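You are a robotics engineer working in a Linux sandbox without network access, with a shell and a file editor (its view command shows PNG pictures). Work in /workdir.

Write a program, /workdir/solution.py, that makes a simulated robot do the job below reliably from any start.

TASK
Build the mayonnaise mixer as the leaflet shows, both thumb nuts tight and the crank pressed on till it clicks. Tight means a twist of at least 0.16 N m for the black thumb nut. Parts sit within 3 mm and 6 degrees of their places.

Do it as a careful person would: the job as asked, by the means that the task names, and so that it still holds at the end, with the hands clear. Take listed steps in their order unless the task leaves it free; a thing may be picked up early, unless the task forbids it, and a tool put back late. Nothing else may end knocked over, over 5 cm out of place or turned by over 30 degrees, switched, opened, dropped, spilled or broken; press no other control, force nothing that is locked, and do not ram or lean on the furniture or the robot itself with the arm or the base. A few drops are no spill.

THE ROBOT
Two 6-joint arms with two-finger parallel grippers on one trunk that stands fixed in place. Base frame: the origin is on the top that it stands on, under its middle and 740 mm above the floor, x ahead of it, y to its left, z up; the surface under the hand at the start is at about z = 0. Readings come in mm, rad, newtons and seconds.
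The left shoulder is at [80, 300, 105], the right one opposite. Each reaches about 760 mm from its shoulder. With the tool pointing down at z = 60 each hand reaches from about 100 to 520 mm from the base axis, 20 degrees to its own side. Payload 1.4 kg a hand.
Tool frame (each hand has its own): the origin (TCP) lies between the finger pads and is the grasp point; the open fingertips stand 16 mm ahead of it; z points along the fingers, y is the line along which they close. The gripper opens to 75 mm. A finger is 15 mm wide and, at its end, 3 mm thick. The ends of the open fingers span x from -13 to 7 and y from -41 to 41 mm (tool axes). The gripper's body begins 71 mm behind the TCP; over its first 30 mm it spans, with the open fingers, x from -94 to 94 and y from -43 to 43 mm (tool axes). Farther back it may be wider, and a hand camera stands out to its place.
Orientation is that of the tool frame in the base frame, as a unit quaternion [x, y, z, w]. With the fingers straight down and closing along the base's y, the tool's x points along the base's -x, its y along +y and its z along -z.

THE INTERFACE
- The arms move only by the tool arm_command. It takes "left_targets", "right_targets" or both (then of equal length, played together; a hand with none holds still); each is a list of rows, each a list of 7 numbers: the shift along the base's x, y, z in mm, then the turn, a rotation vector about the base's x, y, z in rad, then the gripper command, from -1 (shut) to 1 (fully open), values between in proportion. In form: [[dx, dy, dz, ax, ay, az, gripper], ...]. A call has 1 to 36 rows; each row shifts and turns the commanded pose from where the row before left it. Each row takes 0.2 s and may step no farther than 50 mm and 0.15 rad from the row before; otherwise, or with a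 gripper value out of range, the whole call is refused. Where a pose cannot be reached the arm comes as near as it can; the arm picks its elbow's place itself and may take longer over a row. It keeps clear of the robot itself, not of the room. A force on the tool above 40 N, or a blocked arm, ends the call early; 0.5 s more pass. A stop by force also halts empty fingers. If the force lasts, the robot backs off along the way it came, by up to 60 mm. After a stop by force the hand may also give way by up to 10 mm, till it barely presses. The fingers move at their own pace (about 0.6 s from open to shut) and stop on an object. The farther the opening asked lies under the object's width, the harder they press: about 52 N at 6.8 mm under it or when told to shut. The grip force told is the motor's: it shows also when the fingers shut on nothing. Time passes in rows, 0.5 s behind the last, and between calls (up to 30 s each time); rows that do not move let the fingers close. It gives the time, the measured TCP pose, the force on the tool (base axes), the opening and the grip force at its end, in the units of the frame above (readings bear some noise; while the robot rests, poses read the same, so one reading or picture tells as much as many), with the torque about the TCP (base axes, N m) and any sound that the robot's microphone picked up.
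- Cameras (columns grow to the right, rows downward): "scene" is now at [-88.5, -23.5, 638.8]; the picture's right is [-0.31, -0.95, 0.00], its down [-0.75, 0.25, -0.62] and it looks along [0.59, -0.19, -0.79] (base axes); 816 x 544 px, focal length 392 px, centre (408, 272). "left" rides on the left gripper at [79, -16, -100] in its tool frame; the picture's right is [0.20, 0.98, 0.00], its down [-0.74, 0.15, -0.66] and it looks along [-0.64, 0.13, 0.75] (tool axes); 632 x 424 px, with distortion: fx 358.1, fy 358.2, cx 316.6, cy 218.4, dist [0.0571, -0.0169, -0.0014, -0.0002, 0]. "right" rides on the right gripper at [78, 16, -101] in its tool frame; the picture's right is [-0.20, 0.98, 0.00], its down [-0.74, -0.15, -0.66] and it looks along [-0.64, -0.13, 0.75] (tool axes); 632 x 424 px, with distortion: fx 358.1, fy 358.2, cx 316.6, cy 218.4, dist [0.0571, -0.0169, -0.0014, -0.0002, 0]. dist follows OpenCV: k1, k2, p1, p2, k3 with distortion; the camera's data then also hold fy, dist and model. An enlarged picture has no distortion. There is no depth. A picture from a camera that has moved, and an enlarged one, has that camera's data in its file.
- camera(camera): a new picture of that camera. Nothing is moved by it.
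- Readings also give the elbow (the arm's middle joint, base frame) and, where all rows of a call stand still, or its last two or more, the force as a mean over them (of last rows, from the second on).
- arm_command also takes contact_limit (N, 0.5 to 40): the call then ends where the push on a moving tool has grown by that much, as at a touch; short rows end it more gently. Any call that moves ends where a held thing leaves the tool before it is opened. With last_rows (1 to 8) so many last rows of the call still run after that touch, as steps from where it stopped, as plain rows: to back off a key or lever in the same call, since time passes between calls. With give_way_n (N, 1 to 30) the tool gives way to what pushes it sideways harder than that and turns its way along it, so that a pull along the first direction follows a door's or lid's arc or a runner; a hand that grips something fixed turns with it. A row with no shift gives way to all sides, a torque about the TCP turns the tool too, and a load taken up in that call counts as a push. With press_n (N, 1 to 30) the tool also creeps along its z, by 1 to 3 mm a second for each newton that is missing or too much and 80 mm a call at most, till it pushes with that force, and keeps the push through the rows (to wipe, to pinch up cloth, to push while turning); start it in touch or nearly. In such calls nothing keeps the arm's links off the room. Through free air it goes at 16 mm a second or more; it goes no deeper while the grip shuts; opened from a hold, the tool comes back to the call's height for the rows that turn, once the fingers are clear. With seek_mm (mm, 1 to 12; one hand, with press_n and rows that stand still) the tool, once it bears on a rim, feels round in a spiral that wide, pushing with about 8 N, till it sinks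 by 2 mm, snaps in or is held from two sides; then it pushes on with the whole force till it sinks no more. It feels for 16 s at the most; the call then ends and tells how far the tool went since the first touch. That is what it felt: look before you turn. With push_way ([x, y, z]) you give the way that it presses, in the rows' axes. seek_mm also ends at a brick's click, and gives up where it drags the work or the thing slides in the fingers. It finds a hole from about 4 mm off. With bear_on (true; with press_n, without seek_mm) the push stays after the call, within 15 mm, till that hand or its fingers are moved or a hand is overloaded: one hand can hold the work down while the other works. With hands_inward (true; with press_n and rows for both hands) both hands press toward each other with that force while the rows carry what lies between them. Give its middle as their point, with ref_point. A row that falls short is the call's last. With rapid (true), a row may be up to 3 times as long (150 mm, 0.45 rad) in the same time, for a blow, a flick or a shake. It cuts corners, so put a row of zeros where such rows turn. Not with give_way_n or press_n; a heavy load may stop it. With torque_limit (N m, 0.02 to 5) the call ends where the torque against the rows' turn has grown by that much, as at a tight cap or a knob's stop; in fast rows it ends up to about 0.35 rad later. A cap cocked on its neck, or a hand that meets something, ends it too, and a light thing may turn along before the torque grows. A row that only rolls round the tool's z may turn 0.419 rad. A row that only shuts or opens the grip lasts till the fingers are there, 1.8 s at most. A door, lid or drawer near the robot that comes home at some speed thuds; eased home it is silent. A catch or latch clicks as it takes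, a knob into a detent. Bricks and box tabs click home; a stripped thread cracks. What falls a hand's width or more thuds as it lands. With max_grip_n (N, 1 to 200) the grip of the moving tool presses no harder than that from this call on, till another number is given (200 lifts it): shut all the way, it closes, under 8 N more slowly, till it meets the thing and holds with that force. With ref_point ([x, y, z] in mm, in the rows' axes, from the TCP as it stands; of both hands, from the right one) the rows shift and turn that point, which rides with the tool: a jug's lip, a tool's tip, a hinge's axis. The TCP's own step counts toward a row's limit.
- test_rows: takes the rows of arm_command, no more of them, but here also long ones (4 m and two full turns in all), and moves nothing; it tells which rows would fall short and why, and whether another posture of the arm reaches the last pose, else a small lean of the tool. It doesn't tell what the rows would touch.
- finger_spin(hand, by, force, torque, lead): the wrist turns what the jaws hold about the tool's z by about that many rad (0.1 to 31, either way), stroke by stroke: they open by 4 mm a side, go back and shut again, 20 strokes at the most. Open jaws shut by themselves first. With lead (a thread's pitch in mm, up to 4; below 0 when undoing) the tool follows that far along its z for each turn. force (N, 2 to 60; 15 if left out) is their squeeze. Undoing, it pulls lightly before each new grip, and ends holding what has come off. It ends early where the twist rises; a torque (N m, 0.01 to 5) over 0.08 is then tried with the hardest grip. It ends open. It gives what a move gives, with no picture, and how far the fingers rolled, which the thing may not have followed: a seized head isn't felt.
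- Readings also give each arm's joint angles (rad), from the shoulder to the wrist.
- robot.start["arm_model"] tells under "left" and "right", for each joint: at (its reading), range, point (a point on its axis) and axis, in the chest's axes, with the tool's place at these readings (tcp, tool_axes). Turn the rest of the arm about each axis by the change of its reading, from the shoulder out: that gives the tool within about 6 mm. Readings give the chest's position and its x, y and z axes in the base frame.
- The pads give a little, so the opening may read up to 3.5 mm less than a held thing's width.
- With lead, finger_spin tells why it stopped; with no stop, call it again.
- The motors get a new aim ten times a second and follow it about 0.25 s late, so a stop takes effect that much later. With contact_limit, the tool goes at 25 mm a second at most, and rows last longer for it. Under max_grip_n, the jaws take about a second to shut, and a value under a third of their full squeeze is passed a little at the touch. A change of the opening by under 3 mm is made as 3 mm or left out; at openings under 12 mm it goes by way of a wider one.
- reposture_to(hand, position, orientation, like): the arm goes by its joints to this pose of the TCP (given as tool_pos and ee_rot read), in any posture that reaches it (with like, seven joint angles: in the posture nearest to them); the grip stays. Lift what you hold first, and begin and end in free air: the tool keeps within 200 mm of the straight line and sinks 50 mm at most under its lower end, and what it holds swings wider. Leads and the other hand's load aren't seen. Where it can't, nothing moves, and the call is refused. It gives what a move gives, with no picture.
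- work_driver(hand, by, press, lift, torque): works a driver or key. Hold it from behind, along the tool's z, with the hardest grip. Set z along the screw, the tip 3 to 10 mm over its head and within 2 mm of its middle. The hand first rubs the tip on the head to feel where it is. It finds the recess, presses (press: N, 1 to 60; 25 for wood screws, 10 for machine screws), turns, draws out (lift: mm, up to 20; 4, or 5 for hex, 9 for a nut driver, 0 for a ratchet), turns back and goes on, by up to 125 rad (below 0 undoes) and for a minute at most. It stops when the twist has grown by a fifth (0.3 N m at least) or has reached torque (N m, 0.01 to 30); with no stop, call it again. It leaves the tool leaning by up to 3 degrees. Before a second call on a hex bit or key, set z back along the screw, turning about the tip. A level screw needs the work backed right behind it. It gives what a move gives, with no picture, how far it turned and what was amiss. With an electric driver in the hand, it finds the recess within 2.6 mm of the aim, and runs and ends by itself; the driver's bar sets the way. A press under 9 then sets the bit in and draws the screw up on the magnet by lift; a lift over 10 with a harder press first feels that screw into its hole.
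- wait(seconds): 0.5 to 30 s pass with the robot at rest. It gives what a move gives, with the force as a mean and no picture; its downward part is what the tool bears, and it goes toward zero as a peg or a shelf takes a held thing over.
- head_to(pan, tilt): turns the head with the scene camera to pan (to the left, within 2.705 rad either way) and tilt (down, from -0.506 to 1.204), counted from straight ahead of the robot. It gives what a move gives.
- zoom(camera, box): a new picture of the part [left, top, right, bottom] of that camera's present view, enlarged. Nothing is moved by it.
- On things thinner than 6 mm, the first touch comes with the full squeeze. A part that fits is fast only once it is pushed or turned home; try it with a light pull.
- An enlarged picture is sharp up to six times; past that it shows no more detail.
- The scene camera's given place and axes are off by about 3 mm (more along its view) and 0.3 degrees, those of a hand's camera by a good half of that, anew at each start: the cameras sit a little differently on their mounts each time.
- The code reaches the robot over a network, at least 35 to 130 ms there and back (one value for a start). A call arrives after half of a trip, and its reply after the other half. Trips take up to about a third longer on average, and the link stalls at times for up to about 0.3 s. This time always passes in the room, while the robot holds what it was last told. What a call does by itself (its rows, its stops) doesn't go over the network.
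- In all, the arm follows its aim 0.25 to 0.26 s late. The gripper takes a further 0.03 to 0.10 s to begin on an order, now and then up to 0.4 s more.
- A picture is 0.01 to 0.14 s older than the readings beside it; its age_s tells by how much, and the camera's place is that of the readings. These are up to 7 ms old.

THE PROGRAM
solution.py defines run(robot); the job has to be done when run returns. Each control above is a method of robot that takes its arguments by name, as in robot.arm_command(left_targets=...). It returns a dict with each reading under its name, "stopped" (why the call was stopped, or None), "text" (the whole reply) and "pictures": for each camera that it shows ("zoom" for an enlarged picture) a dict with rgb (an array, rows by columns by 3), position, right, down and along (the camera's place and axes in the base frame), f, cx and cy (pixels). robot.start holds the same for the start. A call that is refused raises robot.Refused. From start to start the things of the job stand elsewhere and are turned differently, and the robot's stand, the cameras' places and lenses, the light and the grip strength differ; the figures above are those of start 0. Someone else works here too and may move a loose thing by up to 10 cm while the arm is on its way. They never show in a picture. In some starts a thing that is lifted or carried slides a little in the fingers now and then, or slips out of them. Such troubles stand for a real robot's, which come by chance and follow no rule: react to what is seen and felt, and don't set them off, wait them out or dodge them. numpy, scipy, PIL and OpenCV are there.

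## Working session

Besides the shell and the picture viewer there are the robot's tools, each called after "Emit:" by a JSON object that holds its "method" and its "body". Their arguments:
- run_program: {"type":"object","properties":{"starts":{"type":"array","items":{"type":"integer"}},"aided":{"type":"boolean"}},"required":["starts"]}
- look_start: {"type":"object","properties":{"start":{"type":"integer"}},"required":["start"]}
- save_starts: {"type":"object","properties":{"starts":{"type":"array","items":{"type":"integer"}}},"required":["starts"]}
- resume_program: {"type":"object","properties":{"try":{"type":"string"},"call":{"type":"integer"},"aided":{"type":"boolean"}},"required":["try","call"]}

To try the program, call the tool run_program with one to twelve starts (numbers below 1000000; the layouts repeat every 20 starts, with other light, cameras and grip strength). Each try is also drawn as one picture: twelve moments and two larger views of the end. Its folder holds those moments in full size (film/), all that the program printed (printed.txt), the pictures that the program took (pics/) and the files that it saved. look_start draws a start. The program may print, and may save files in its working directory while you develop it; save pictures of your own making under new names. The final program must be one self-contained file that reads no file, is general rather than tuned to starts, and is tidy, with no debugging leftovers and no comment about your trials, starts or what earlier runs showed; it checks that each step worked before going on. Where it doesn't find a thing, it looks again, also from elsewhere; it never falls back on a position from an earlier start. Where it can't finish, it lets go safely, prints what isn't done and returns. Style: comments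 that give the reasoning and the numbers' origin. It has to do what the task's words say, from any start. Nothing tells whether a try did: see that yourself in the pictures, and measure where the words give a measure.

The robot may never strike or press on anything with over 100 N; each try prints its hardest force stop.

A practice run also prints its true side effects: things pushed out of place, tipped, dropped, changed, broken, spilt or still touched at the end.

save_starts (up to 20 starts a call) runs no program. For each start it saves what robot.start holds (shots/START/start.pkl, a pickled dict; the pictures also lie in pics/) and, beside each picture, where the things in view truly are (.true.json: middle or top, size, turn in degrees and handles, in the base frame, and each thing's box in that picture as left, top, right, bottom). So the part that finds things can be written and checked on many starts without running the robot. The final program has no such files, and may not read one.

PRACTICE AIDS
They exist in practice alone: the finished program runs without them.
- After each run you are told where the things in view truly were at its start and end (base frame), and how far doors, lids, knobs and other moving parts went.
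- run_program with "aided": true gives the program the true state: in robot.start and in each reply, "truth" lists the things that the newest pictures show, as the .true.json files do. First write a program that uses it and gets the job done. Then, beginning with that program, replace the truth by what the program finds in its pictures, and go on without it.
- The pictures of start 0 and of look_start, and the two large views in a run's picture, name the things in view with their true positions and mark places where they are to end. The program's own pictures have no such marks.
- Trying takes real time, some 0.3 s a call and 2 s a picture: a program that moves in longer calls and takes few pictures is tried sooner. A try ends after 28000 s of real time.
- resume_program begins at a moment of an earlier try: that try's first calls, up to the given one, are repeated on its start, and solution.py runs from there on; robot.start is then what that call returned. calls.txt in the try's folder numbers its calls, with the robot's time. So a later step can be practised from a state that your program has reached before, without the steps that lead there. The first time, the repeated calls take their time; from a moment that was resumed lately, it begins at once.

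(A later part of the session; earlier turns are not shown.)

```bash
cd /workdir; cat dev/p2_vision.py dev/p6_find.py
```

```text
from p1_geom import *  #DEV


# ------------------------------------------------------------------ pictures

WAYS = 8            # edge directions told apart in a search


def camera_pose(data):
    return true_up(pose(data["position"], np.c_[data["right"], data["down"], data["along"]]))


class Picture:
    """A picture without distortion; camera is the Body whose pose it was taken from."""

    def __init__(self, data, camera):
        self.rgb, self.camera = data["rgb"], camera
        # Pixel centres lie at whole numbers here, half a pixel from the camera's count.
        self.f, self.centre = data["f"], np.array([data["cx"], data["cy"]]) - 0.5
        self.size = np.array(self.rgb.shape[1::-1])
        if "dist" in data:
            # A 5 % longer lens keeps the straightened picture free of empty borders.
            lens, straight = (np.array([[fx, 0, self.centre[0]], [0, fy, self.centre[1]], [0, 0, 1]])
                              for fx, fy in ((self.f, data["fy"]), (1.05 * self.f,) * 2))
            grid = cv2.initUndistortRectifyMap(lens, np.array(data["dist"], float), None, straight,
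                                               self.rgb.shape[1::-1], cv2.CV_32FC1)
            self.rgb = cv2.remap(self.rgb, *grid, cv2.INTER_CUBIC, borderMode=cv2.BORDER_REPLICATE)
            self.f *= 1.05
        # On a log scale an edge counts the same in the light and in the shade.
        self.log = cv2.GaussianBlur(np.log(self.rgb.astype(np.float32) + 25), (0, 0), 0.8)
        self.maps = {}

    def project(self, points):
        p = apply(inv(self.camera.T), points)
        return self.centre + self.f * p[..., :2] / np.maximum(p[..., 2:], 1)

    def ray(self, pixel):
        return self.camera.T[:3, :3] @ np.r_[(np.asarray(pixel) - self.centre) / self.f, 1]

    def shows(self, points, border=3):
        uv = self.project(points)
        return ((uv > border) & (uv < self.size - 1 - border)).all(-1) & \
               (apply(inv(self.camera.T), points)[..., 2] > 20)

    def pixel(self, point):
        """The width of a pixel at that point, in mm."""
        return apply(inv(self.camera.T), point)[..., 2] / self.f

    def normals(self, points, directions):
        along = unit(self.project(points + 0.05 * directions) - self.project(points))
        return np.c_[-along[:, 1], along[:, 0]]

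    def sample(self, image, uv):
        flat = uv.reshape(len(uv), -1, 2).astype(np.float32)
        out = cv2.remap(image, flat, None, cv2.INTER_LINEAR, borderMode=cv2.BORDER_REPLICATE)
        return out.reshape(uv.shape[:-1] + image.shape[2:])

    def crossings(self, uv, normals, reach, keep=5):
        """The strongest edges that cross each normal within reach: offsets (px) and strengths (0..1)."""
        offsets = np.arange(-reach - 2, reach + 3)
        along = np.c_[normals[:, 1], -normals[:, 0]]
        grid = uv[:, None, None] + offsets[:, None, None] * normals[:, None, None] \
            + np.array([-1.5, 0, 1.5])[:, None] * along[:, None, None]
        strip = self.sample(self.log, grid)
        across = norm((strip[:, 2:] - strip[:, :-2]).mean(2), axis=-1) / 2
        askew = norm(strip[:, 1:-1, 2] - strip[:, 1:-1, 0], axis=-1) / 3
        before, here, after = across[:, :-2], across[:, 1:-1], across[:, 2:]
        peak = (here > before) & (here >= after)
        shift = 0.5 * (before - after) / np.minimum(before - 2 * here + after, -1e-9)
        # Grain gives slopes of about 0.01 a pixel; an edge that runs askew is another edge.
        strength = peak * here ** 2 / (here ** 2 + 0.03 ** 2 + (2.5 * askew[:, 1:-1]) ** 2)
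        best = np.argsort(-strength, axis=1)[:, :keep]
        return (np.take_along_axis(offsets[2:-2] + shift.clip(-1, 1), best, 1),
                np.take_along_axis(strength, best, 1))

    def edge_maps(self, shrink):
        """For each direction, how much an edge runs that way nearby. Clutter, which has edges of
        all directions, comes out as naught."""
        if shrink not in self.maps:
            small = cv2.resize(self.log, None, fx=1 / shrink, fy=1 / shrink, interpolation=cv2.INTER_AREA)
            gx, gy = (cv2.Scharr(small, -1, i, 1 - i) / 32 for i in (1, 0))
            xx, yy, xy = (gx * gx).sum(2), (gy * gy).sum(2), (gx * gy).sum(2)
            way = np.arctan2(2 * xy, xx - yy) / 2
            strength = (xx + yy) / (xx + yy + 0.04 ** 2)
            maps = np.array([cv2.GaussianBlur(cv2.dilate(strength * np.cos(way - k * np.pi / WAYS) ** 10,
                                                         np.ones((2, 2))), (0, 0), 0.7) for k in range(WAYS)])
            self.maps[shrink] = maps - maps.mean(0)
        return self.maps[shrink]


def hidden(points, eye, blockers):
    out = np.zeros(len(points), bool)
    for other in blockers:
        back = inv(other.T)
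        out[~out] = other.shape.hides(apply(back, points[~out]), apply(back, eye), other.grow)
    return out


def visible_edges(body, picture, blockers, spacing=3.0, border=3):
    """The points of the body's edges that this picture can show, some spacing pixels apart
    (in the body's frame), and their directions."""
    T, eye = body.T, picture.camera.T[:3, 3]
    edges = body.shape.edges(apply(inv(T), eye))
    points, directions = apply(T, edges[:, :3]), edges[:, 3:] @ T[:3, :3].T
    seen_length = norm(np.cross(directions, unit(points - eye)), axis=1)
    share = np.minimum(body.shape.pitch * seen_length / np.maximum(picture.pixel(points), 1e-3) / spacing, 1)
    keep = picture.shows(points, border) & (np.diff(np.floor(np.cumsum(share)), prepend=0) > 0)
    keep[keep] = ~hidden(points[keep], eye, [body] + [b for b in blockers if b is not body])
    return edges[keep]


class Match:
    """The edges found round one body's edges in one picture."""

    def __init__(self, body, picture, blockers, reach):
        self.body, self.picture = body, picture
        self.edges = visible_edges(body, picture, blockers)
        if len(self.edges):
            points = apply(body.T, self.edges[:, :3])
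            self.uv = picture.project(points)
            self.normals = picture.normals(points, self.edges[:, 3:] @ body.T[:3, :3].T)
            self.offsets, self.strengths = picture.crossings(self.uv, self.normals, reach)

    def misses(self, blur):
        """The points, how far (px) the likely edge lies from each, and how sure that is."""
        points = apply(self.body.T, self.edges[:, :3])
        miss = self.offsets - ((self.picture.project(points) - self.uv) * self.normals).sum(1)[:, None]
        weight = self.strengths * np.exp(-0.5 * (miss / blur) ** 2)
        total = weight.sum(1)
        return points, (weight * miss).sum(1) / (total + 1e-9), total / (total + 0.15)

    def gradient(self, points):
        """How far the points cross their normals in the picture for each mm of shift in the room."""
        C = self.picture.camera.T
        p = apply(inv(C), points)
        g = np.c_[self.normals, -(self.normals * p[:, :2]).sum(1) / p[:, 2]] * (self.picture.f / p[:, 2:])
        return g @ C[:3, :3].T


def loose(shift, tilt, z=None, yaw=None):
    """A covariance for a pose: mm and degrees; z and yaw, about the room's upright, may differ."""
    return np.diag(np.r_[shift, shift, shift if z is None else z,
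                         deg([tilt, tilt, tilt if yaw is None else yaw])] ** 2 + 1e-10)


def fit(pictures, bodies, free, blockers, reach=8, expected=None):
    """Move the free frames till the bodies' edges lie on those in the pictures.

    free maps each frame to the covariance of its pose about the expected one (by default, where
    it is now). reach is how many pixels off the edges may be at first; each round halves it.
    Returns the covariances left, and for each body the share of its edges that were found and
    their number."""
    frames = list(free)
    expected = {f: (expected or {}).get(f, f.local) for f in frames}
    prior = [np.linalg.inv(free[f]) for f in frames]
    blur = reach / 2
    while True:
        matches = [Match(b, p, blockers, int(2.5 * blur + 1.5)) for p in pictures for b in bodies]
        matches = [m for m in matches if len(m.edges)]
        for width in (blur, blur * 0.85, blur * 0.7, blur * 0.6):
            H, g = np.zeros((6 * len(frames),) * 2), np.zeros(6 * len(frames))
            for i, f in enumerate(frames):
                at = slice(6 * i, 6 * i + 6)
                H[at, at] = prior[i]
                g[at] = prior[i] @ step_to(f.T, expected[f] if f.parent is None else f.parent.T @ expected[f])
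            for m in matches:
                points, miss, sure = m.misses(width)
                slope = m.gradient(points)
                J = np.hstack([np.c_[slope, np.cross(points - f.T[:3, 3], slope)]
                               * (m.body.rides_on(f) - m.picture.camera.rides_on(f)) for f in frames])
                # Neighbouring points err alike, so each counts as if it were 1.5 px unsure, or more;
                # and however many there are, they can't place a thing better than its form is known.
                slack = m.body.shape.slack / m.picture.pixel(points)
                weighted = J.T * (sure / (max(1.5, 1.5 * width) ** 2 + slack ** 2 * len(points) / 2))
                H += weighted @ J
                g += weighted @ miss
            step = np.linalg.solve(H, g)
            changes = [inv(f.T) @ moved(f.T, step[6 * i:6 * i + 6]) for i, f in enumerate(frames)]
            for f, change in zip(frames, changes):
                f.local = true_up(f.local @ change)
        if blur < 1.3:
            break
        blur = max(blur / 2, 1.2)
    found = {b: np.concatenate([m.misses(0.8)[2] for m in matches if m.body is b] + [[]]) for b in bodies}
    cov = np.linalg.inv(H)
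    return ({f: cov[6 * i:6 * i + 6, 6 * i:6 * i + 6] for i, f in enumerate(frames)},
            {b: (s.mean() if len(s) else 0.0, len(s)) for b, s in found.items()})


def slide(maps, uv, layers, reach):
    """The mean of maps[layer] at the points uv, for every shift of up to reach pixels.
    The layers count about alike, however many points each has."""
    total = np.zeros((len(maps),) + (2 * reach + 1,) * 2, np.float32)
    height, width = maps.shape[1:]
    for (u, v), k in zip(np.round(uv).astype(int) - reach, layers):
        u0, v0, u1, v1 = max(u, 0), max(v, 0), min(u + 2 * reach + 1, width), min(v + 2 * reach + 1, height)
        if u1 > u0 and v1 > v0:
            total[k, v0 - v:v1 - v, u0 - u:u1 - u] += maps[k, v0:v1, u0:u1]
    counts = np.bincount(layers, minlength=len(maps))
    weights = 1 / (counts + 0.5 * counts.mean())
    return np.tensordot(weights, total, 1) / (weights @ counts)


def way_of(normals):
    return np.round(np.arctan2(normals[:, 1], normals[:, 0]) * WAYS / np.pi).astype(int) % WAYS


def aim_camera(picture, frame, bodies, blockers, doubt, tries=4):
    """Poses of the frame that carries the camera, drawn from the covariance doubt, at which the
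    bodies' edges lie best on the picture's; the best first."""
    start, camera, rng = frame.T, inv(frame.T) @ picture.camera.T, np.random.default_rng(0)
    edges = [(b.T, visible_edges(b, picture, blockers, 6)) for b in bodies]
    points = np.concatenate([apply(T, e[:, :3]) for T, e in edges])
    directions = np.concatenate([e[:, 3:] @ T[:3, :3].T for T, e in edges])
    if len(points) < 20:
        return []
    every, shrink = len(points) // 250 + 1, 3
    points, layers = points[::every], way_of(picture.normals(points, directions))[::every]
    maps = np.pad(picture.edge_maps(shrink), ((0, 0), (20, 20), (20, 20)))
    counts = np.bincount(layers)
    weights = 1 / (counts + 0.5 * counts.mean())[layers]

    def aimed(T, reach):
        """Each drawn pose is also turned about the camera, which only slides the picture."""
        C = T @ camera
        p = apply(inv(C), points)
        uv = (picture.centre + picture.f * p[:, :2] / np.maximum(p[:, 2:], 1) + 0.5) // shrink + 20
        u, v = uv.clip(10, np.array(maps.shape[:0:-1]) - 11).astype(int).T[:, :, None, None]
        shifts = np.arange(-reach, reach + 1)
        score = np.tensordot(weights, maps[layers[:, None, None], v + shifts[:, None], u + shifts], 1)
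        v, u = shifts[list(np.unravel_index(score.argmax(), score.shape))] * shrink / picture.f
        return score.max(), C @ turn([v, -u, 0]) @ inv(camera)

    found, centres = [], [start]
    for spread, count, reach in ((1.2, 500, 8), (0.4, 40, 3), (0.15, 30, 2)):
        found += [aimed(moved(T, step), reach) for T in centres
                  for step in spread * rng.multivariate_normal(np.zeros(6), doubt, count)]
        centres = []
        for _, T in sorted(found, key=lambda item: -item[0]):
            if len(centres) < 8 and all(norm(step_to(T, other) * [1, 1, 1, 200, 200, 200]) > 8 for other in centres):
                centres.append(T)
    return centres[:tries]
from p5_arm import *  #DEV


# ------------------------------------------------------------------ finding things in a picture

# Each colour against the board's grey, on the log scale: brightness, red less green, green less blue.
TINTS = {"green": (-0.07, -0.28, 0.18), "brass": (-0.33, 0.26, 0.72), "red": (-0.2, 0.9, 0.03),
         "black": (-0.6, 0.03, -0.03), "cream": (0.35, 0.08, 0.07), "steel": (0.5, 0.05, -0.01)}
SURE = 0.68         # a thing is there if it shows this much of what it should; clutter gives up to 0.6


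def likeness(colours, grey, tint):
    """How well (0..1) these colours go with the tint; strong colours may stray farther."""
    r, g, b = np.moveaxis(colours - grey, -1, 0)
    light, warm, yellow = TINTS[tint]
    spread = 0.06 + 0.3 * np.hypot(warm, yellow)
    return np.exp(-0.5 * (((r + g + b) / 3 - light) ** 2 / 0.3 ** 2
                          + ((r - g - warm) ** 2 + (g - b - yellow) ** 2) / spread ** 2))


def paste(tiles):
    """One picture of the enlarged parts of one view."""
    centres = np.array([(tile["cx"], tile["cy"]) for tile in tiles])
    centre = centres.max(0)
    size = np.ceil(centre - centres.min(0)).astype(int) + tiles[0]["rgb"].shape[1::-1]
    rgb = np.zeros((size[1], size[0], 3), np.uint8)
    for tile, shift in zip(tiles, centre - centres):
        cv2.warpAffine(tile["rgb"], np.c_[np.eye(2), shift], tuple(size), rgb, cv2.INTER_LINEAR, cv2.BORDER_TRANSPARENT)
    return dict(tiles[0], rgb=rgb, cx=centre[0], cy=centre[1])


def middle_of(body):
    return apply(body.T, body.shape.middle)


def lowest(shape, T):
    return apply(T, shape.skin)[:, 2].min()


def resting(shape, R, middle, level):
    """The pose with these axes whose middle is over that point and whose lowest point is at that level."""
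    T = pose(np.r_[middle[:2], 0] - R @ shape.middle, R)
    return pose(Z * (level - lowest(shape, T))) @ T


class Search:
    """Looks for things in one picture, leaving out the edges of those that are known already."""

    def __init__(self, picture, known, centre, grey=None):
        self.picture, self.known, self.grey = picture, list(known), grey
        self.eye, self.pixel = picture.camera.T[:3, 3], max(picture.pixel(centre), 0.1)
        self.unexplained = np.ones(picture.size[::-1], np.uint8)
        self.cache = {}
        for body in known:
            self.explain(body)

    def explain(self, body):
        if body not in self.known:
            self.known.append(body)
        edges = visible_edges(body, self.picture, self.known, 1)
        for u, v in self.picture.project(apply(body.T, edges[:, :3])):
            cv2.circle(self.unexplained, (int(u), int(v)), 3, 0, -1)
        self.cache = {key: maps for key, maps in self.cache.items() if key[1]}

    def maps(self, shrink, tint=None):
        if (shrink, tint) not in self.cache:
            edges = self.picture.edge_maps(shrink)
            small = [cv2.resize(image, edges.shape[:0:-1], interpolation=cv2.INTER_AREA)
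                     for image in (self.picture.log, self.unexplained.astype(np.float32))]
            self.cache[shrink, tint] = likeness(small[0], self.grey, tint)[None] if tint else edges * small[1]
        return self.cache[shrink, tint]

    def coloured(self, point, reach, tint):
        """Is there any of that colour within reach (mm) of the point?"""
        u, v = self.picture.project(point) / 4
        r = reach / self.picture.pixel(point) / 4
        window = self.maps(4, tint)[0, max(int(v - r), 0):max(int(v + r), 0), max(int(u - r), 0):max(int(u + r), 0)]
        return (window > 0.5).sum() > 8

    def shifted(self, shape, T, reach, grain, tint=None):
        """The best place for the shape within reach (mm) of T, at the same height, and its score.
        grain is about the size (mm) of the smallest detail that counts."""
        picture, probe = self.picture, Body("", shape, T)
        middle = middle_of(probe)
        shrink = int(np.clip(round(grain / self.pixel), 1, 12))
        edges = visible_edges(probe, picture, [], 2.5 * shrink, -np.inf)
        if len(edges) < 12:
            return -1, T
        points, steps = apply(T, edges[:, :3]), int(reach / picture.pixel(middle) / shrink) + 1
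        score = slide(self.maps(shrink), (picture.project(points) + 0.5) / shrink - 0.5,
                      way_of(picture.normals(points, edges[:, 3:] @ T[:3, :3].T)), steps)
        if tint:
            uv = (picture.project(apply(T, tint[1])) + 0.5) / shrink - 0.5
            score *= 0.3 + 0.7 * slide(self.maps(shrink, tint[0]), uv, np.zeros(len(uv), int), steps)
        v, u = np.unravel_index(score.argmax(), score.shape)
        ray = picture.ray(picture.project(middle) + shrink * (np.array([u, v]) - steps))
        return score[v, u], pose(self.eye + ray * (middle[2] - self.eye[2]) / ray[2] - middle) @ T

    def support(self, body):
        """The share of the body's edges that are in the picture and belong to nothing else. It is taken
        in the direction where it is worst, as one long line would match half of any thin thing."""
        match = Match(body, self.picture, self.known, 3)
        if len(match.edges) < 12:
            return 0
        fresh = self.picture.sample(self.unexplained, match.uv) > 0
        normals, sure = match.normals[fresh], match.misses(0.8)[2][fresh]
        share = eigvalsh((normals.T * sure) @ normals, normals.T @ normals + 2 * np.eye(2))[0]
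        in_view = fresh.sum() / len(visible_edges(body, self.picture, [], border=-np.inf))
        tint = body.kind.tint
        colour = 1 if not tint else likeness(self.picture.sample(
            self.picture.log, self.picture.project(apply(body.T, tint[1]))), self.grey, tint[0]).mean()
        return share / body.kind.plain * min(1, 2 * in_view) * min(1, 0.5 + colour)


def rests(kind, tilts):
    """The axes with which a part of that kind can lie at these tilts."""
    return [rot(Z * yaw) @ rot(X * deg(tilt)) for tilt in tilts
            for yaw in (kind.yaws if tilt % 180 == 0 or len(kind.yaws) > 3 else np.arange(48) * np.pi / 24)]


def line_up_teeth(part, pictures, blockers):
    """Turn a gear about its axis to where its teeth lie best on those in the pictures."""
    if part.kind.teeth:
        start, tried = part.local, []
        for yaw in np.arange(-3, 3) * np.pi / 3 / part.kind.teeth:
            part.local = start @ turn(Z * yaw)
            matches = [Match(part, picture, blockers, 3) for picture in pictures]
            tried.append((sum(m.misses(0.8)[2].sum() for m in matches if len(m.edges)), -abs(yaw), yaw))
        part.local = start @ turn(Z * max(tried)[2])


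def doubt_at_rest(part):
    """How unsure the pose of a loose part is: one that stands has no choice of height and tilt."""
    if abs(part.T[2, 2]) > 0.995:
        return loose(3, 0.7, z=0.4, yaw=4)
    return loose(3, 6 if part.kind.leans else 3, z=1, yaw=5)


def overlap(a, b):
    """How deep (mm) two bodies reach into each other."""
    return max(-one.shape.distance(apply(inv(one.T) @ other.T, other.shape.skin)).min() for one, other in ((a, b), (b, a)))
```

```bash
cd /workdir; cat dev/p7_bench.py dev/p8_plan.py
```

```text
from p6_find import *  #DEV


# ------------------------------------------------------------------ what is known of the work place

def plainness(body):
    return body.kind.plain if isinstance(body, Part) else PLAIN


class Bench:
    """The things on the table, the arms and the cameras, each where it was last seen to be."""

    def __init__(self, robot):
        self.robot = robot
        self.arm, self.watcher = Arm(robot, "right"), Arm(robot, "left")
        self.head = Body("scene camera", T=camera_pose(robot.start["pictures"]["scene"]))
        self.board = Body("board", Shape(4, 0.3).slab(*BOARD_HALF, BOARD_TOP, 5))
        self.rack, self.rests, self.room = (Body(name, shape, parent=self.board) for name, shape in (
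            ("rack", rack_shape()), ("strap's rests", rests_shape()), ("room", room_shape())))
        self.leaflet = Body("leaflet", leaflet_shape())
        self.stand = Body("stand", stand_shape())
        self.foot = Body("stand's foot", Shape(2, 0.4).slab(120, 62, FOOT_TOP, 2), parent=self.stand)
        self.parts = parts_in_order(self.stand)
        self.fixtures = []
        self.cameras = {"scene": self.head, "right": self.arm.camera, "left": self.watcher.camera}
        self.lenses = {name: (data["f"], np.array([data["cx"], data["cy"]]), np.array(data["rgb"].shape[1::-1]))
                       for name, data in robot.start["pictures"].items()}

    def things(self):
        return self.fixtures + [part for part in self.parts if part.known]

    def blockers(self):
        return self.things() + [self.arm.bulk, self.watcher.bulk]

    def over_board(self, points, border=0):
        return (abs(apply(inv(self.board.T), points)[..., :2]) < BOARD_HALF - border).all(-1)

    def picture(self, name):
        data = self.robot.camera(camera=name)["pictures"][name]
        if name == "right":  #DEV
            d = step_to(self.arm.forward(self.arm.read) @ self.arm.nominal, camera_pose(data))  #DEV
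            if norm(d[:3]) > 2: print('      CREEP', d.round(3))  #DEV
        return Picture(data, self.cameras[name])

    def enlarged(self, name, points, pixel):
        """One picture of all that lies between these points, with pixels of about that size (mm)."""
        f, centre, size = self.lenses[name]
        seen = apply(inv(self.cameras[name].T), points)
        uv = (centre + f * seen[:, :2] / np.maximum(seen[:, 2:], 50)).clip(0, size)
        tile = size / np.clip(np.median(seen[:, 2]) / f / pixel, 1.01, 6)
        middle, half = (uv.max(0) + uv.min(0)) / 2, ((uv.max(0) - uv.min(0) - tile) / 2).clip(0)
        columns, rows = (np.linspace(m - h, m + h, int(np.ceil(2 * h / (t - 3))) + 1).clip(t / 2, s - t / 2)
                         for m, h, t, s in zip(middle, half, tile, size))
        tiles = [self.robot.zoom(camera=name, box=np.r_[at - tile / 2, at + tile / 2].tolist())["pictures"]["zoom"]
                 for at in np.array(list(itertools.product(columns, rows)))]
        if name != "scene" and not self.__dict__.get('_z'): self._z = 1; print('ZOOM', tile, columns, rows, [{k: v for k, v in dict(t).items() if k != 'rgb'} for t in tiles], self.watcher.forward(self.watcher.read) @ self.watcher.nominal)  #DEV
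        return Picture(paste(tiles), self.cameras[name])

    def fit_best(self, pictures, bodies, judged, free, tries):
        """Fit in each of the ways given, as (reach, {frame: pose to begin from}), till the judged
        bodies show as plainly as they should. Keeps the best fit and returns how plain they are in it."""
        before = {frame: frame.local for frame in free}
        results = [(0, before, {})]
        for reach, starts in tries:
            for frame in free:
                frame.local = before[frame]
            for frame, T in starts.items():
                frame.T = T
            _, seen = fit(pictures, bodies, free, self.blockers(), reach, before)
            self.seen = {body: share / plainness(body) for body, (share, count) in seen.items() if count > 25}
            found, due = np.sum([(share * count, plainness(body) * count) for body, (share, count) in seen.items()
                                 if body in judged] + [(0, 5)], 0)
            results.append((found / due, {frame: frame.local for frame in free}, self.seen))
            if found / due > 0.85:
                break
        score, poses, self.seen = max(results, key=lambda result: result[0])
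        for frame in free:
            frame.local = poses[frame]
        if len(results) > 2: print('      tries', [round(float(r[0]), 2) for r in results[1:]])  #DEV
        return score

    def in_view(self, picture):
        return [body for body in self.things() if len(body.shape.edges(1e3 * X))
                and picture.shows(middle_of(body), -body.shape.radius / max(picture.pixel(middle_of(body)), 0.05))]

    def place_camera(self, arm, picture):
        """Find from its camera's picture where the hand truly is. Returns how sure that is."""
        bodies = [body for body in self.in_view(picture) if body is not arm.held]
        doubt = arm.doubt()

        def tries():
            yield 10, {}
            yield from ((10, {arm.tool: T}) for T in aim_camera(picture, arm.tool, bodies, self.blockers(), doubt + loose(3, 0.7)))

        return self.fit_best([picture], bodies, bodies, {arm.tool: doubt}, tries()) if bodies else 0

    def look(self, subjects=(), point=None):
        """Measure where the hand is, and the subjects: a dict of bodies and how far each may be off.
        With a point, the two far cameras look there as well. They stand at right angles, so that
        each sees the way that the other can't. Leaves in self.seen how plainly each body showed."""
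        arm, pictures = self.arm, [self.picture("right")]
        before = arm.tool.T  #DEV
        sure = self.place_camera(arm, pictures[0])
        free = {arm.tool: loose(1.5, 0.4), self.stand: loose(0.3, 0.02, z=0.02, yaw=0.1)}
        if point is not None:
            pictures += [self.enlarged(name, point[None], 0.3) for name in ("scene", "left")]
            free.update({self.head: loose(0.2, 0.02), self.watcher.tool: loose(0.3, 0.05)})
        bodies = list(dict.fromkeys(body for picture in pictures for body in self.in_view(picture)))
        free.update({body: loose(0.5, 0.2, z=0.1, yaw=1) for body in bodies if body in self.parts and body.parent is None})
        free.update(subjects)
        self.fit_best(pictures, bodies, list(subjects) or bodies, free, [(6, {}), (14, {}), (30, {})])
        if sure > 0.5:
            arm.learn_offset()
        else:
            arm.place_tool()
        n = record(" ".join(b.name for b in subjects), pictures, self.things(), self.blockers())  #DEV
        d = step_to(before, arm.tool.T); print(f'    look {n} sure {sure:.2f} hand', d[:3].round(1), 'offset', np.degrees(arm.offset).round(1), {b.name: round(float(self.seen.get(b, -1)), 2) for b in subjects})  #DEV

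    def grey(self, picture):
        """The board's colour in this picture, by which the light's cast is told."""
        points = apply(self.board.T, [(x, y, BOARD_TOP) for x in range(-150, 151, 10) for y in range(-330, 331, 10)])
        points = points[picture.shows(points)]
        points = points[~hidden(points, picture.camera.T[:3, 3], self.blockers())]
        return np.median(picture.sample(picture.log, picture.project(points)) if len(points) else picture.log[::9, ::9].reshape(-1, 3), 0)

    def lay(self, part, eye):
        """Slide a loose part along its line of sight till it rests on what is under it."""
        leaning = part.kind.leans and 0.3 < abs(part.T[2, 2]) < 0.97
        for bearer, level in ((self.foot, BOARD_TOP + FOOT_TOP), (self.rests, REST_TOP), (self.board, BOARD_TOP), (None, 0)):
            ray = middle_of(part) - eye
            part.T = pose(ray * (level - lowest(part.shape, part.T)) / ray[2]) @ part.T
            # Only a long part reaches from one rest to the other; the others bear what has its middle on them.
            if bearer is self.rests:
                borne = part.shape.radius > 70 and overlap(Body("", part.shape, pose(-2 * Z) @ part.T), bearer) > 1
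            else:
                borne = bearer and bearer.shape.distance(apply(inv(bearer.T), [[*middle_of(part)[:2], level - 5]]))[0] < 0
            if borne and not leaning:
                break

    def find_fixtures(self, picture):
        """Find the stand, and from it the board under it and the leaflet behind it."""
        search = Search(picture, [self.arm.bulk], np.array([350, -250, 0]))
        both = stand_shape().slab(120, 62, FOOT_TOP, 2)
        found = [search.shifted(both, pose((x, y, BOARD_TOP), rot(Z * yaw)), 70, 3.5)
                 for x in (220, 340, 460) for y in (-430, -310, -190, -70) for yaw in deg(np.arange(-120, -59, 4))]
        self.stand.T = max(found, key=lambda item: item[0])[1]
        flat = loose(8, 0.01, z=0.01, yaw=3)
        fit([picture], [self.stand, self.foot], {self.stand: flat}, [self.stand, self.foot], 24)
        # The board's middle lies some 80 mm behind the stand, and the leaflet leans back at its far edge.
        for body, start in ((self.board, pose((0, 80, -BOARD_TOP), rot(Z * np.pi / 2))),
                            (self.leaflet, pose((0, 257, 4 - BOARD_TOP), rot(Z * np.pi / 2) @ rot(Y * 0.509)))):
            found = [search.shifted(body.shape, self.stand.T @ pose((dx, dy, 0)) @ moved(start, np.r_[0, 0, 0, Z * yaw]), 25, 2.5)
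                     for dx in (-80, -40, 0, 40, 80) for dy in (-40, 0, 40) for yaw in deg(np.arange(-6, 6.1, 1.5))]
            body.T = max(found, key=lambda item: item[0])[1]
            fit([picture], [body], {body: flat}, [self.stand, self.foot, self.arm.bulk], 24)
        bodies = [self.stand, self.foot, self.board, self.rack, self.leaflet]
        # The table is level and the sizes are known, which tells the camera's height and tilt.
        for reach in (32, 10):
            _, seen = fit([picture], bodies, {self.stand: flat, self.board: flat, self.leaflet: loose(5, 1.5),
                                              self.head: loose(0.01, 0.3, z=6, yaw=0.01)}, bodies + [self.arm.bulk], reach)
        print({b.name: np.round(s, 2) for b, s in seen.items()})  #DEV
        if seen[self.stand][0] > SURE * PLAIN:
            self.fixtures = bodies + [self.rests, self.room]

    def find_parts(self, picture, border):
        """Look for the parts that are missing, on the board and within border (mm) of it."""
        search = Search(picture, self.blockers(), self.stand.T[:3, 3], self.grey(picture))
        # Large and plain things first: what they explain can't be mistaken for something else.
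        for fallen, kind in itertools.product((0, 1), sorted(KINDS.values(), key=lambda kind: -kind.shape.radius)):
            missing = [part for part in self.parts if part.kind is kind and not part.known]
            if not missing:
                continue
            cell = 110 if kind.shape.radius > 100 else 70
            xs, ys = (np.linspace(cell / 2 - half, half - cell / 2, int(2 * half / cell) + 1) for half in BOARD_HALF + border)
            cells = [c for c in apply(self.board.T, list(itertools.product(xs, ys, [BOARD_TOP])))
                     if picture.shows(c, -60) and (not kind.tint or search.coloured(c, cell, kind.tint[0]))]
            starts = [resting(kind.shape, R, c, BOARD_TOP) for c in cells for R in rests(kind, kind.tilts[fallen])]
            found = self.likely(search, missing[0], starts, cell)
            if kind.leans and not fallen:
                found += self.likely(search, missing[0], self.leaning(kind), cell)
            for _, T in sorted(found, key=lambda item: -item[0]):
                if missing:
                    part = missing[0]
                    part.T = T
                    # It is judged anew, as its twin may have taken those edges meanwhile.
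                    score = search.support(part)
                    free = self.has_room(part, 3)
                    if DEBUG or score > .55: print('  ', part.name, round(score, 2), middle_of(part).round(), round(np.degrees(angle(T[:3, 2], Z))), free)  #DEV
                    if score > SURE and free:
                        part.known = True
                        search.explain(missing.pop(0))

    def has_room(self, part, tolerance):
        return all(overlap(part, other) < tolerance for other in self.things() if other not in (part, self.board))

    def leaning(self, kind):
        """Poses in which a flat part leans on the board's edges, with its low side on the table."""
        starts = []
        for axis, side in itertools.product((0, 1), (-1, 1)):
            out, along = side * self.board.T[:3, axis], self.board.T[:3, 1 - axis]
            for s, tilt in itertools.product(np.arange(35 - BOARD_HALF[1 - axis], BOARD_HALF[1 - axis], 70), (22, 35, 47, 59)):
                middle = self.board.T[:3, 3] + out * (BOARD_HALF[axis] + 8) + along * s
                starts += [resting(kind.shape, rot(np.cross(Z, out) * deg(tilt)) @ rot(Z * yaw), middle, 0) for yaw in kind.yaws]
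        return starts

    def likely(self, search, part, starts, cell):
        """The few best poses for the part near those starts, each fitted and scored."""
        kind, picture = part.kind, search.picture
        grain = np.clip(kind.shape.radius / 38, 1, 3)
        found = sorted((search.shifted(kind.shape, T, 0.62 * cell, grain, kind.tint) for T in starts), key=lambda item: -item[0])
        tried, scored = [], []
        for rough, T in found[:300]:
            part.T = T
            if len(scored) == 10 or any(norm(step_to(T, other) * [1, 1, 1, 30, 30, 30]) < 12 for other in tried):
                continue
            tried.append(T)
            if not self.has_room(part, 6) or hidden(apply(T, kind.shape.skin), search.eye, search.known).mean() > 0.8:
                continue
            for reach in (8 * grain, 6, 4):
                self.lay(part, search.eye)
                fit([picture], [part], {part: doubt_at_rest(part)}, search.known, reach)
                line_up_teeth(part, [picture], search.known)
            score = search.support(part)
            scored.append((score, part.T))
            if DEBUG: print('      cand', round(rough, 2), round(score, 2), middle_of(part).round(), round(np.degrees(angle(part.T[:3, 2], Z))))  #DEV
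        return scored
DEBUG=0 #DEV
from p7_bench import *  #DEV


# ------------------------------------------------------------------ keeping clear

DOWN = np.diag([-1.0, 1.0, -1.0])               # tool axes with the fingers down, closing along y
JOINT_ROOM = 0.05                               # rad kept to a joint's end, for its friction and sag
BACK = 45.0                                     # the hand comes in along its fingers from this far (mm)
AWAY = 28.0                                     # and leaves as far, which takes the fingertips off any part
FINGERS = 2 * len(FINGER_BALLS)
HEAD_COLUMN = Body("head's column", Shape().turned([(55, 0), (55, 700)]))
# test_rows shows the robot keeping its hand 60 mm from its arm's base axis; 10 more are for the readings' error.
ARM_BASE = Shape().turned([(70, -SHOULDERS["right"][2]), (70, 15)])


def up(height):
    return pose(Z * height)


def gaps(bench, arm, qs, opening, skip=()):
    """For each posture, how far the fingers, the rest of the arm and what it holds are from all else."""
    centres, radii = arm.balls(qs, opening)
    first_held = len(radii)
    other = bench.watcher if arm is bench.arm else bench.arm
    if arm.held:
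        skin, tools = apply(arm.held.local, arm.held.shape.skin), arm.forward(qs)
        centres = np.concatenate([centres, skin @ tools[:, :3, :3].swapaxes(1, 2) + tools[:, None, :3, 3]], 1)
        radii = np.r_[radii, np.zeros(len(skin))]
    least = np.full(centres.shape[:2], 100.0)
    for body in bench.things() + [other.bulk, HEAD_COLUMN]:
        if body is not arm.held and body not in skip:
            local = apply(inv(body.T), centres)
            low, high = body.shape.skin.min(0), body.shape.skin.max(0)
            near = ((local > low - 30 - radii[:, None]) & (local < high + 30 + radii[:, None])).all(-1)
            least[near] = np.minimum(least[near], body.shape.distance(local[near]))
    hand = np.r_[:first_held - sum(map(len, BALLS_ON_LINKS[:3])), first_held:len(radii)]
    upper = first_held - sum(map(len, BALLS_ON_LINKS[:3])) + np.arange(len(BALLS_ON_LINKS[0]))
    least[:, hand] = np.min([least[:, hand], ARM_BASE.distance(centres[:, hand].reshape(-1, 3) - arm.base).reshape(len(qs), -1),
                             *(norm(centres[:, hand] - centres[:, k, None], axis=2) - radii[k] for k in upper)], 0)
    least -= radii
    return least[:, :FINGERS].min(1), least[:, FINGERS:first_held].min(1), least[:, first_held:].min(1, initial=100)


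def between(a, b, step):
    return np.linspace(a, b, int(abs(b - a).max() / step) + 2)


def raised(arm, q, height):
    """A posture like q with the hand higher; it leans forward where the wrist can't keep it upright."""
    T = up(height) @ arm.forward(q)
    across = rot(Z * q[0]) @ Y
    qs = arm.inverse(np.array([moved(T, np.r_[0, 0, 0, -lean * across]) for lean in np.arange(12) * 0.1]))
    return qs[np.argmax(arm.room(qs) > 0.03)]


def route(bench, arm, goal, opening):
    """A way to that posture that keeps 20 mm from everything, or as much as its ends allow."""
    start, rng = arm.q, np.random.default_rng(0)
    ends = np.array([start, goal])
    places, room = arm.forward(ends)[:, :3, 3], np.min(gaps(bench, arm, ends, opening), 0)

    def blocked(a, b):
        qs = between(a, b, 0.025)
        needed = (np.minimum(0.7 * room, room - 1) + 0.2 * cdist(arm.forward(qs)[:, :3, 3], places)).min(1)
        return (np.min(gaps(bench, arm, qs, opening), 0) < needed.clip(None, 20)).any()

    nodes = [start, goal] + [raised(arm, start + (goal - start) * share, height)
                             for share in (0, 0.5, 1) for height in (40, 90, 150, 220)]
    verdicts = {}
    for _ in range(5):
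        nodes = [q for i, q in enumerate(nodes) if i < 2 or arm.room(q) > 0]
        # A joint's turn costs by how far it swings the hand; each corner costs a little, too.
        lengths = cdist(*[np.array(nodes) * [3, 3, 3, 1.5, 1.5, 1]] * 2) + 0.1
        while True:
            for (i, j), bad in verdicts.items():
                if bad:
                    lengths[i, j] = lengths[j, i] = 0
            before, way = dijkstra(lengths, indices=1, return_predecessors=True)[1], [0]
            while way[-1] != 1 and way[-1] >= 0:
                way.append(before[way[-1]])
            if way[-1] < 0:
                break
            for leg in zip(way, way[1:]):
                if leg not in verdicts:
                    verdicts[leg] = blocked(nodes[leg[0]], nodes[leg[1]])
                if verdicts[leg]:
                    break
            else:
                return [nodes[i] for i in way]
        more = np.array([raised(arm, start + (goal - start) * rng.integers(3) / 2 + rng.normal(0, 0.25, 6), rng.uniform(0, 200))
                         for _ in range(30)])
        more = more[arm.room(more) > 0]
        nodes += list(more[np.min(gaps(bench, arm, more, opening), 0) > 20][:12])
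    raise Upset(f"there is no free way for the {arm.side} arm")


def eased(way, step=0.09):
    """Rows along a route that start and end each leg gently, so that nothing swings out of the fingers."""
    rows = []
    for a, b in zip(way, way[1:]):
        n = int(1.5 * (abs(b - a) * [1, 1, 1, 0.7, 0.7, 0.7]).max() / step) + 2
        rows += [a + (b - a) * (1 - np.cos(np.pi * (i + 1) / n)) / 2 for i in range(n)]
    return np.array(rows)


# ------------------------------------------------------------------ choosing a grasp

SIDE_GAP = 5.0                                  # mm between each open finger and the part
TIP_GAP = 1.5                                   # mm between the fingertips and what is under them


@functools.cache
def grasps(kind):
    """Poses of the tool in the part's frame, the width held in each, and what speaks against it."""
    poses, widths, costs = [], [], []
    for x, y, floor, width, headings, cost in kind.holds:
        for heading, lean, side in itertools.product(headings, deg(np.arange(-30, 91, 7.5)), deg(kind.sides)):
            R = rot(Z * heading) @ rot(X * side) @ rot(-Y * lean) @ DOWN
            corners = np.array(list(itertools.product((FINGER[0, 1], FINGER_EDGE), (-width / 2, width / 2), [TIP])))
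            place = np.array([x, y, 0]) - R @ [0, 0, TIP - 5]
            place[2] = floor + TIP_GAP - (corners @ R[2]).min()
            poses.append(pose(place, R))
            widths.append(width)
            # The more upright the fingers, the more of their pads is on the part.
            costs.append(cost + 1.5 * abs(lean - 0.1) + 3 * abs(side))
    return np.array(poses), np.array(widths), np.array(costs)


def strain(bench, part, ways, openings, skip=()):
    """The cost of each way of the tool (ways by steps by pose): nearness to things and to the joints'
    ends. It is infinite where the hand can't go."""
    arm = bench.arm
    qs = arm.inverse(ways)
    room = arm.room(qs).min(1)
    cost = np.where(room > JOINT_ROOM, 4 * (0.18 - room).clip(0) + 0.15 * abs(qs[:, 0, 4:] - [np.pi / 2, 0]).sum(1), np.inf)
    for opening in np.unique(openings):
        chosen = np.isfinite(cost) & (openings == opening)
        if chosen.any():
            fingers, rest, _ = (gap.reshape(chosen.sum(), -1).min(1)
                                for gap in gaps(bench, arm, qs[chosen].reshape(-1, 6), opening, skip))
            cost[chosen] += np.where((fingers > 0.6) & (rest > 1), 0.06 * (12 - rest).clip(0) + 0.15 * (3 - fingers).clip(0), np.inf)
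    return cost


def way_in(tools, height, back=BACK):
    """The poses that a hand goes through at a place: in and out along its fingers, and straight up."""
    return np.stack([tools, *(tools @ up(-share * back) for share in (0.3, 0.6, 1)),
                     up(height / 2) @ tools, up(height) @ tools], 1)


def place_costs(bench, part, goals, grasp, width, height):
    """The cost of bringing the part to each of the goals in that grasp."""
    held, bench.arm.held = bench.arm.held, None
    costs = strain(bench, part, way_in(goals @ grasp, height, AWAY), np.full(len(goals), width + 7), [part])
    bench.arm.held = held
    return costs


def lift_for(bench, part):
    """How far the part has to rise to be free: out of its cup or sleeve, or just off what it lies on."""
    return 50 if overlap(part, bench.rack) > -6 else 18


def choose_grasp(bench, part, goals, height, shunned=()):
    """The best grasp that takes the part from where it is to one of the goals, coming from that
    height above it: (cost, grasp, width, goal), or None."""
    poses, widths, costs = grasps(part.kind)
    arm = bench.arm
    picks = way_in(part.T @ poses, lift_for(bench, part))
    chosen = np.flatnonzero(arm.room(arm.inverse(picks)).min(1) > JOINT_ROOM)
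    ends = goals @ poses[chosen, None]
    chosen = chosen[(arm.room(arm.inverse(np.stack([ends, up(height) @ ends]))).min(0) > JOINT_ROOM).any(1)]
    if not len(chosen):
        return None
    costs = costs[chosen] + strain(bench, part, picks[chosen, :4], widths[chosen] + 2 * SIDE_GAP) \
        + strain(bench, part, picks[chosen][:, [0, 4, 5]], widths[chosen], [part])
    for tool in shunned:
        costs += 1.0 * (norm(rotvec(picks[chosen, 0, :3, :3] @ tool[:3, :3].T), axis=1) < 0.4)
    best = None
    for cost, i in sorted(zip(costs, chosen)):
        if cost >= (np.inf if best is None else best[0]):
            break
        total = cost + place_costs(bench, part, goals, poses[i], widths[i], height)
        if total.min() < (np.inf if best is None else best[0]):
            best = total.min(), poses[i], widths[i], goals[total.argmin()]
    return best
```

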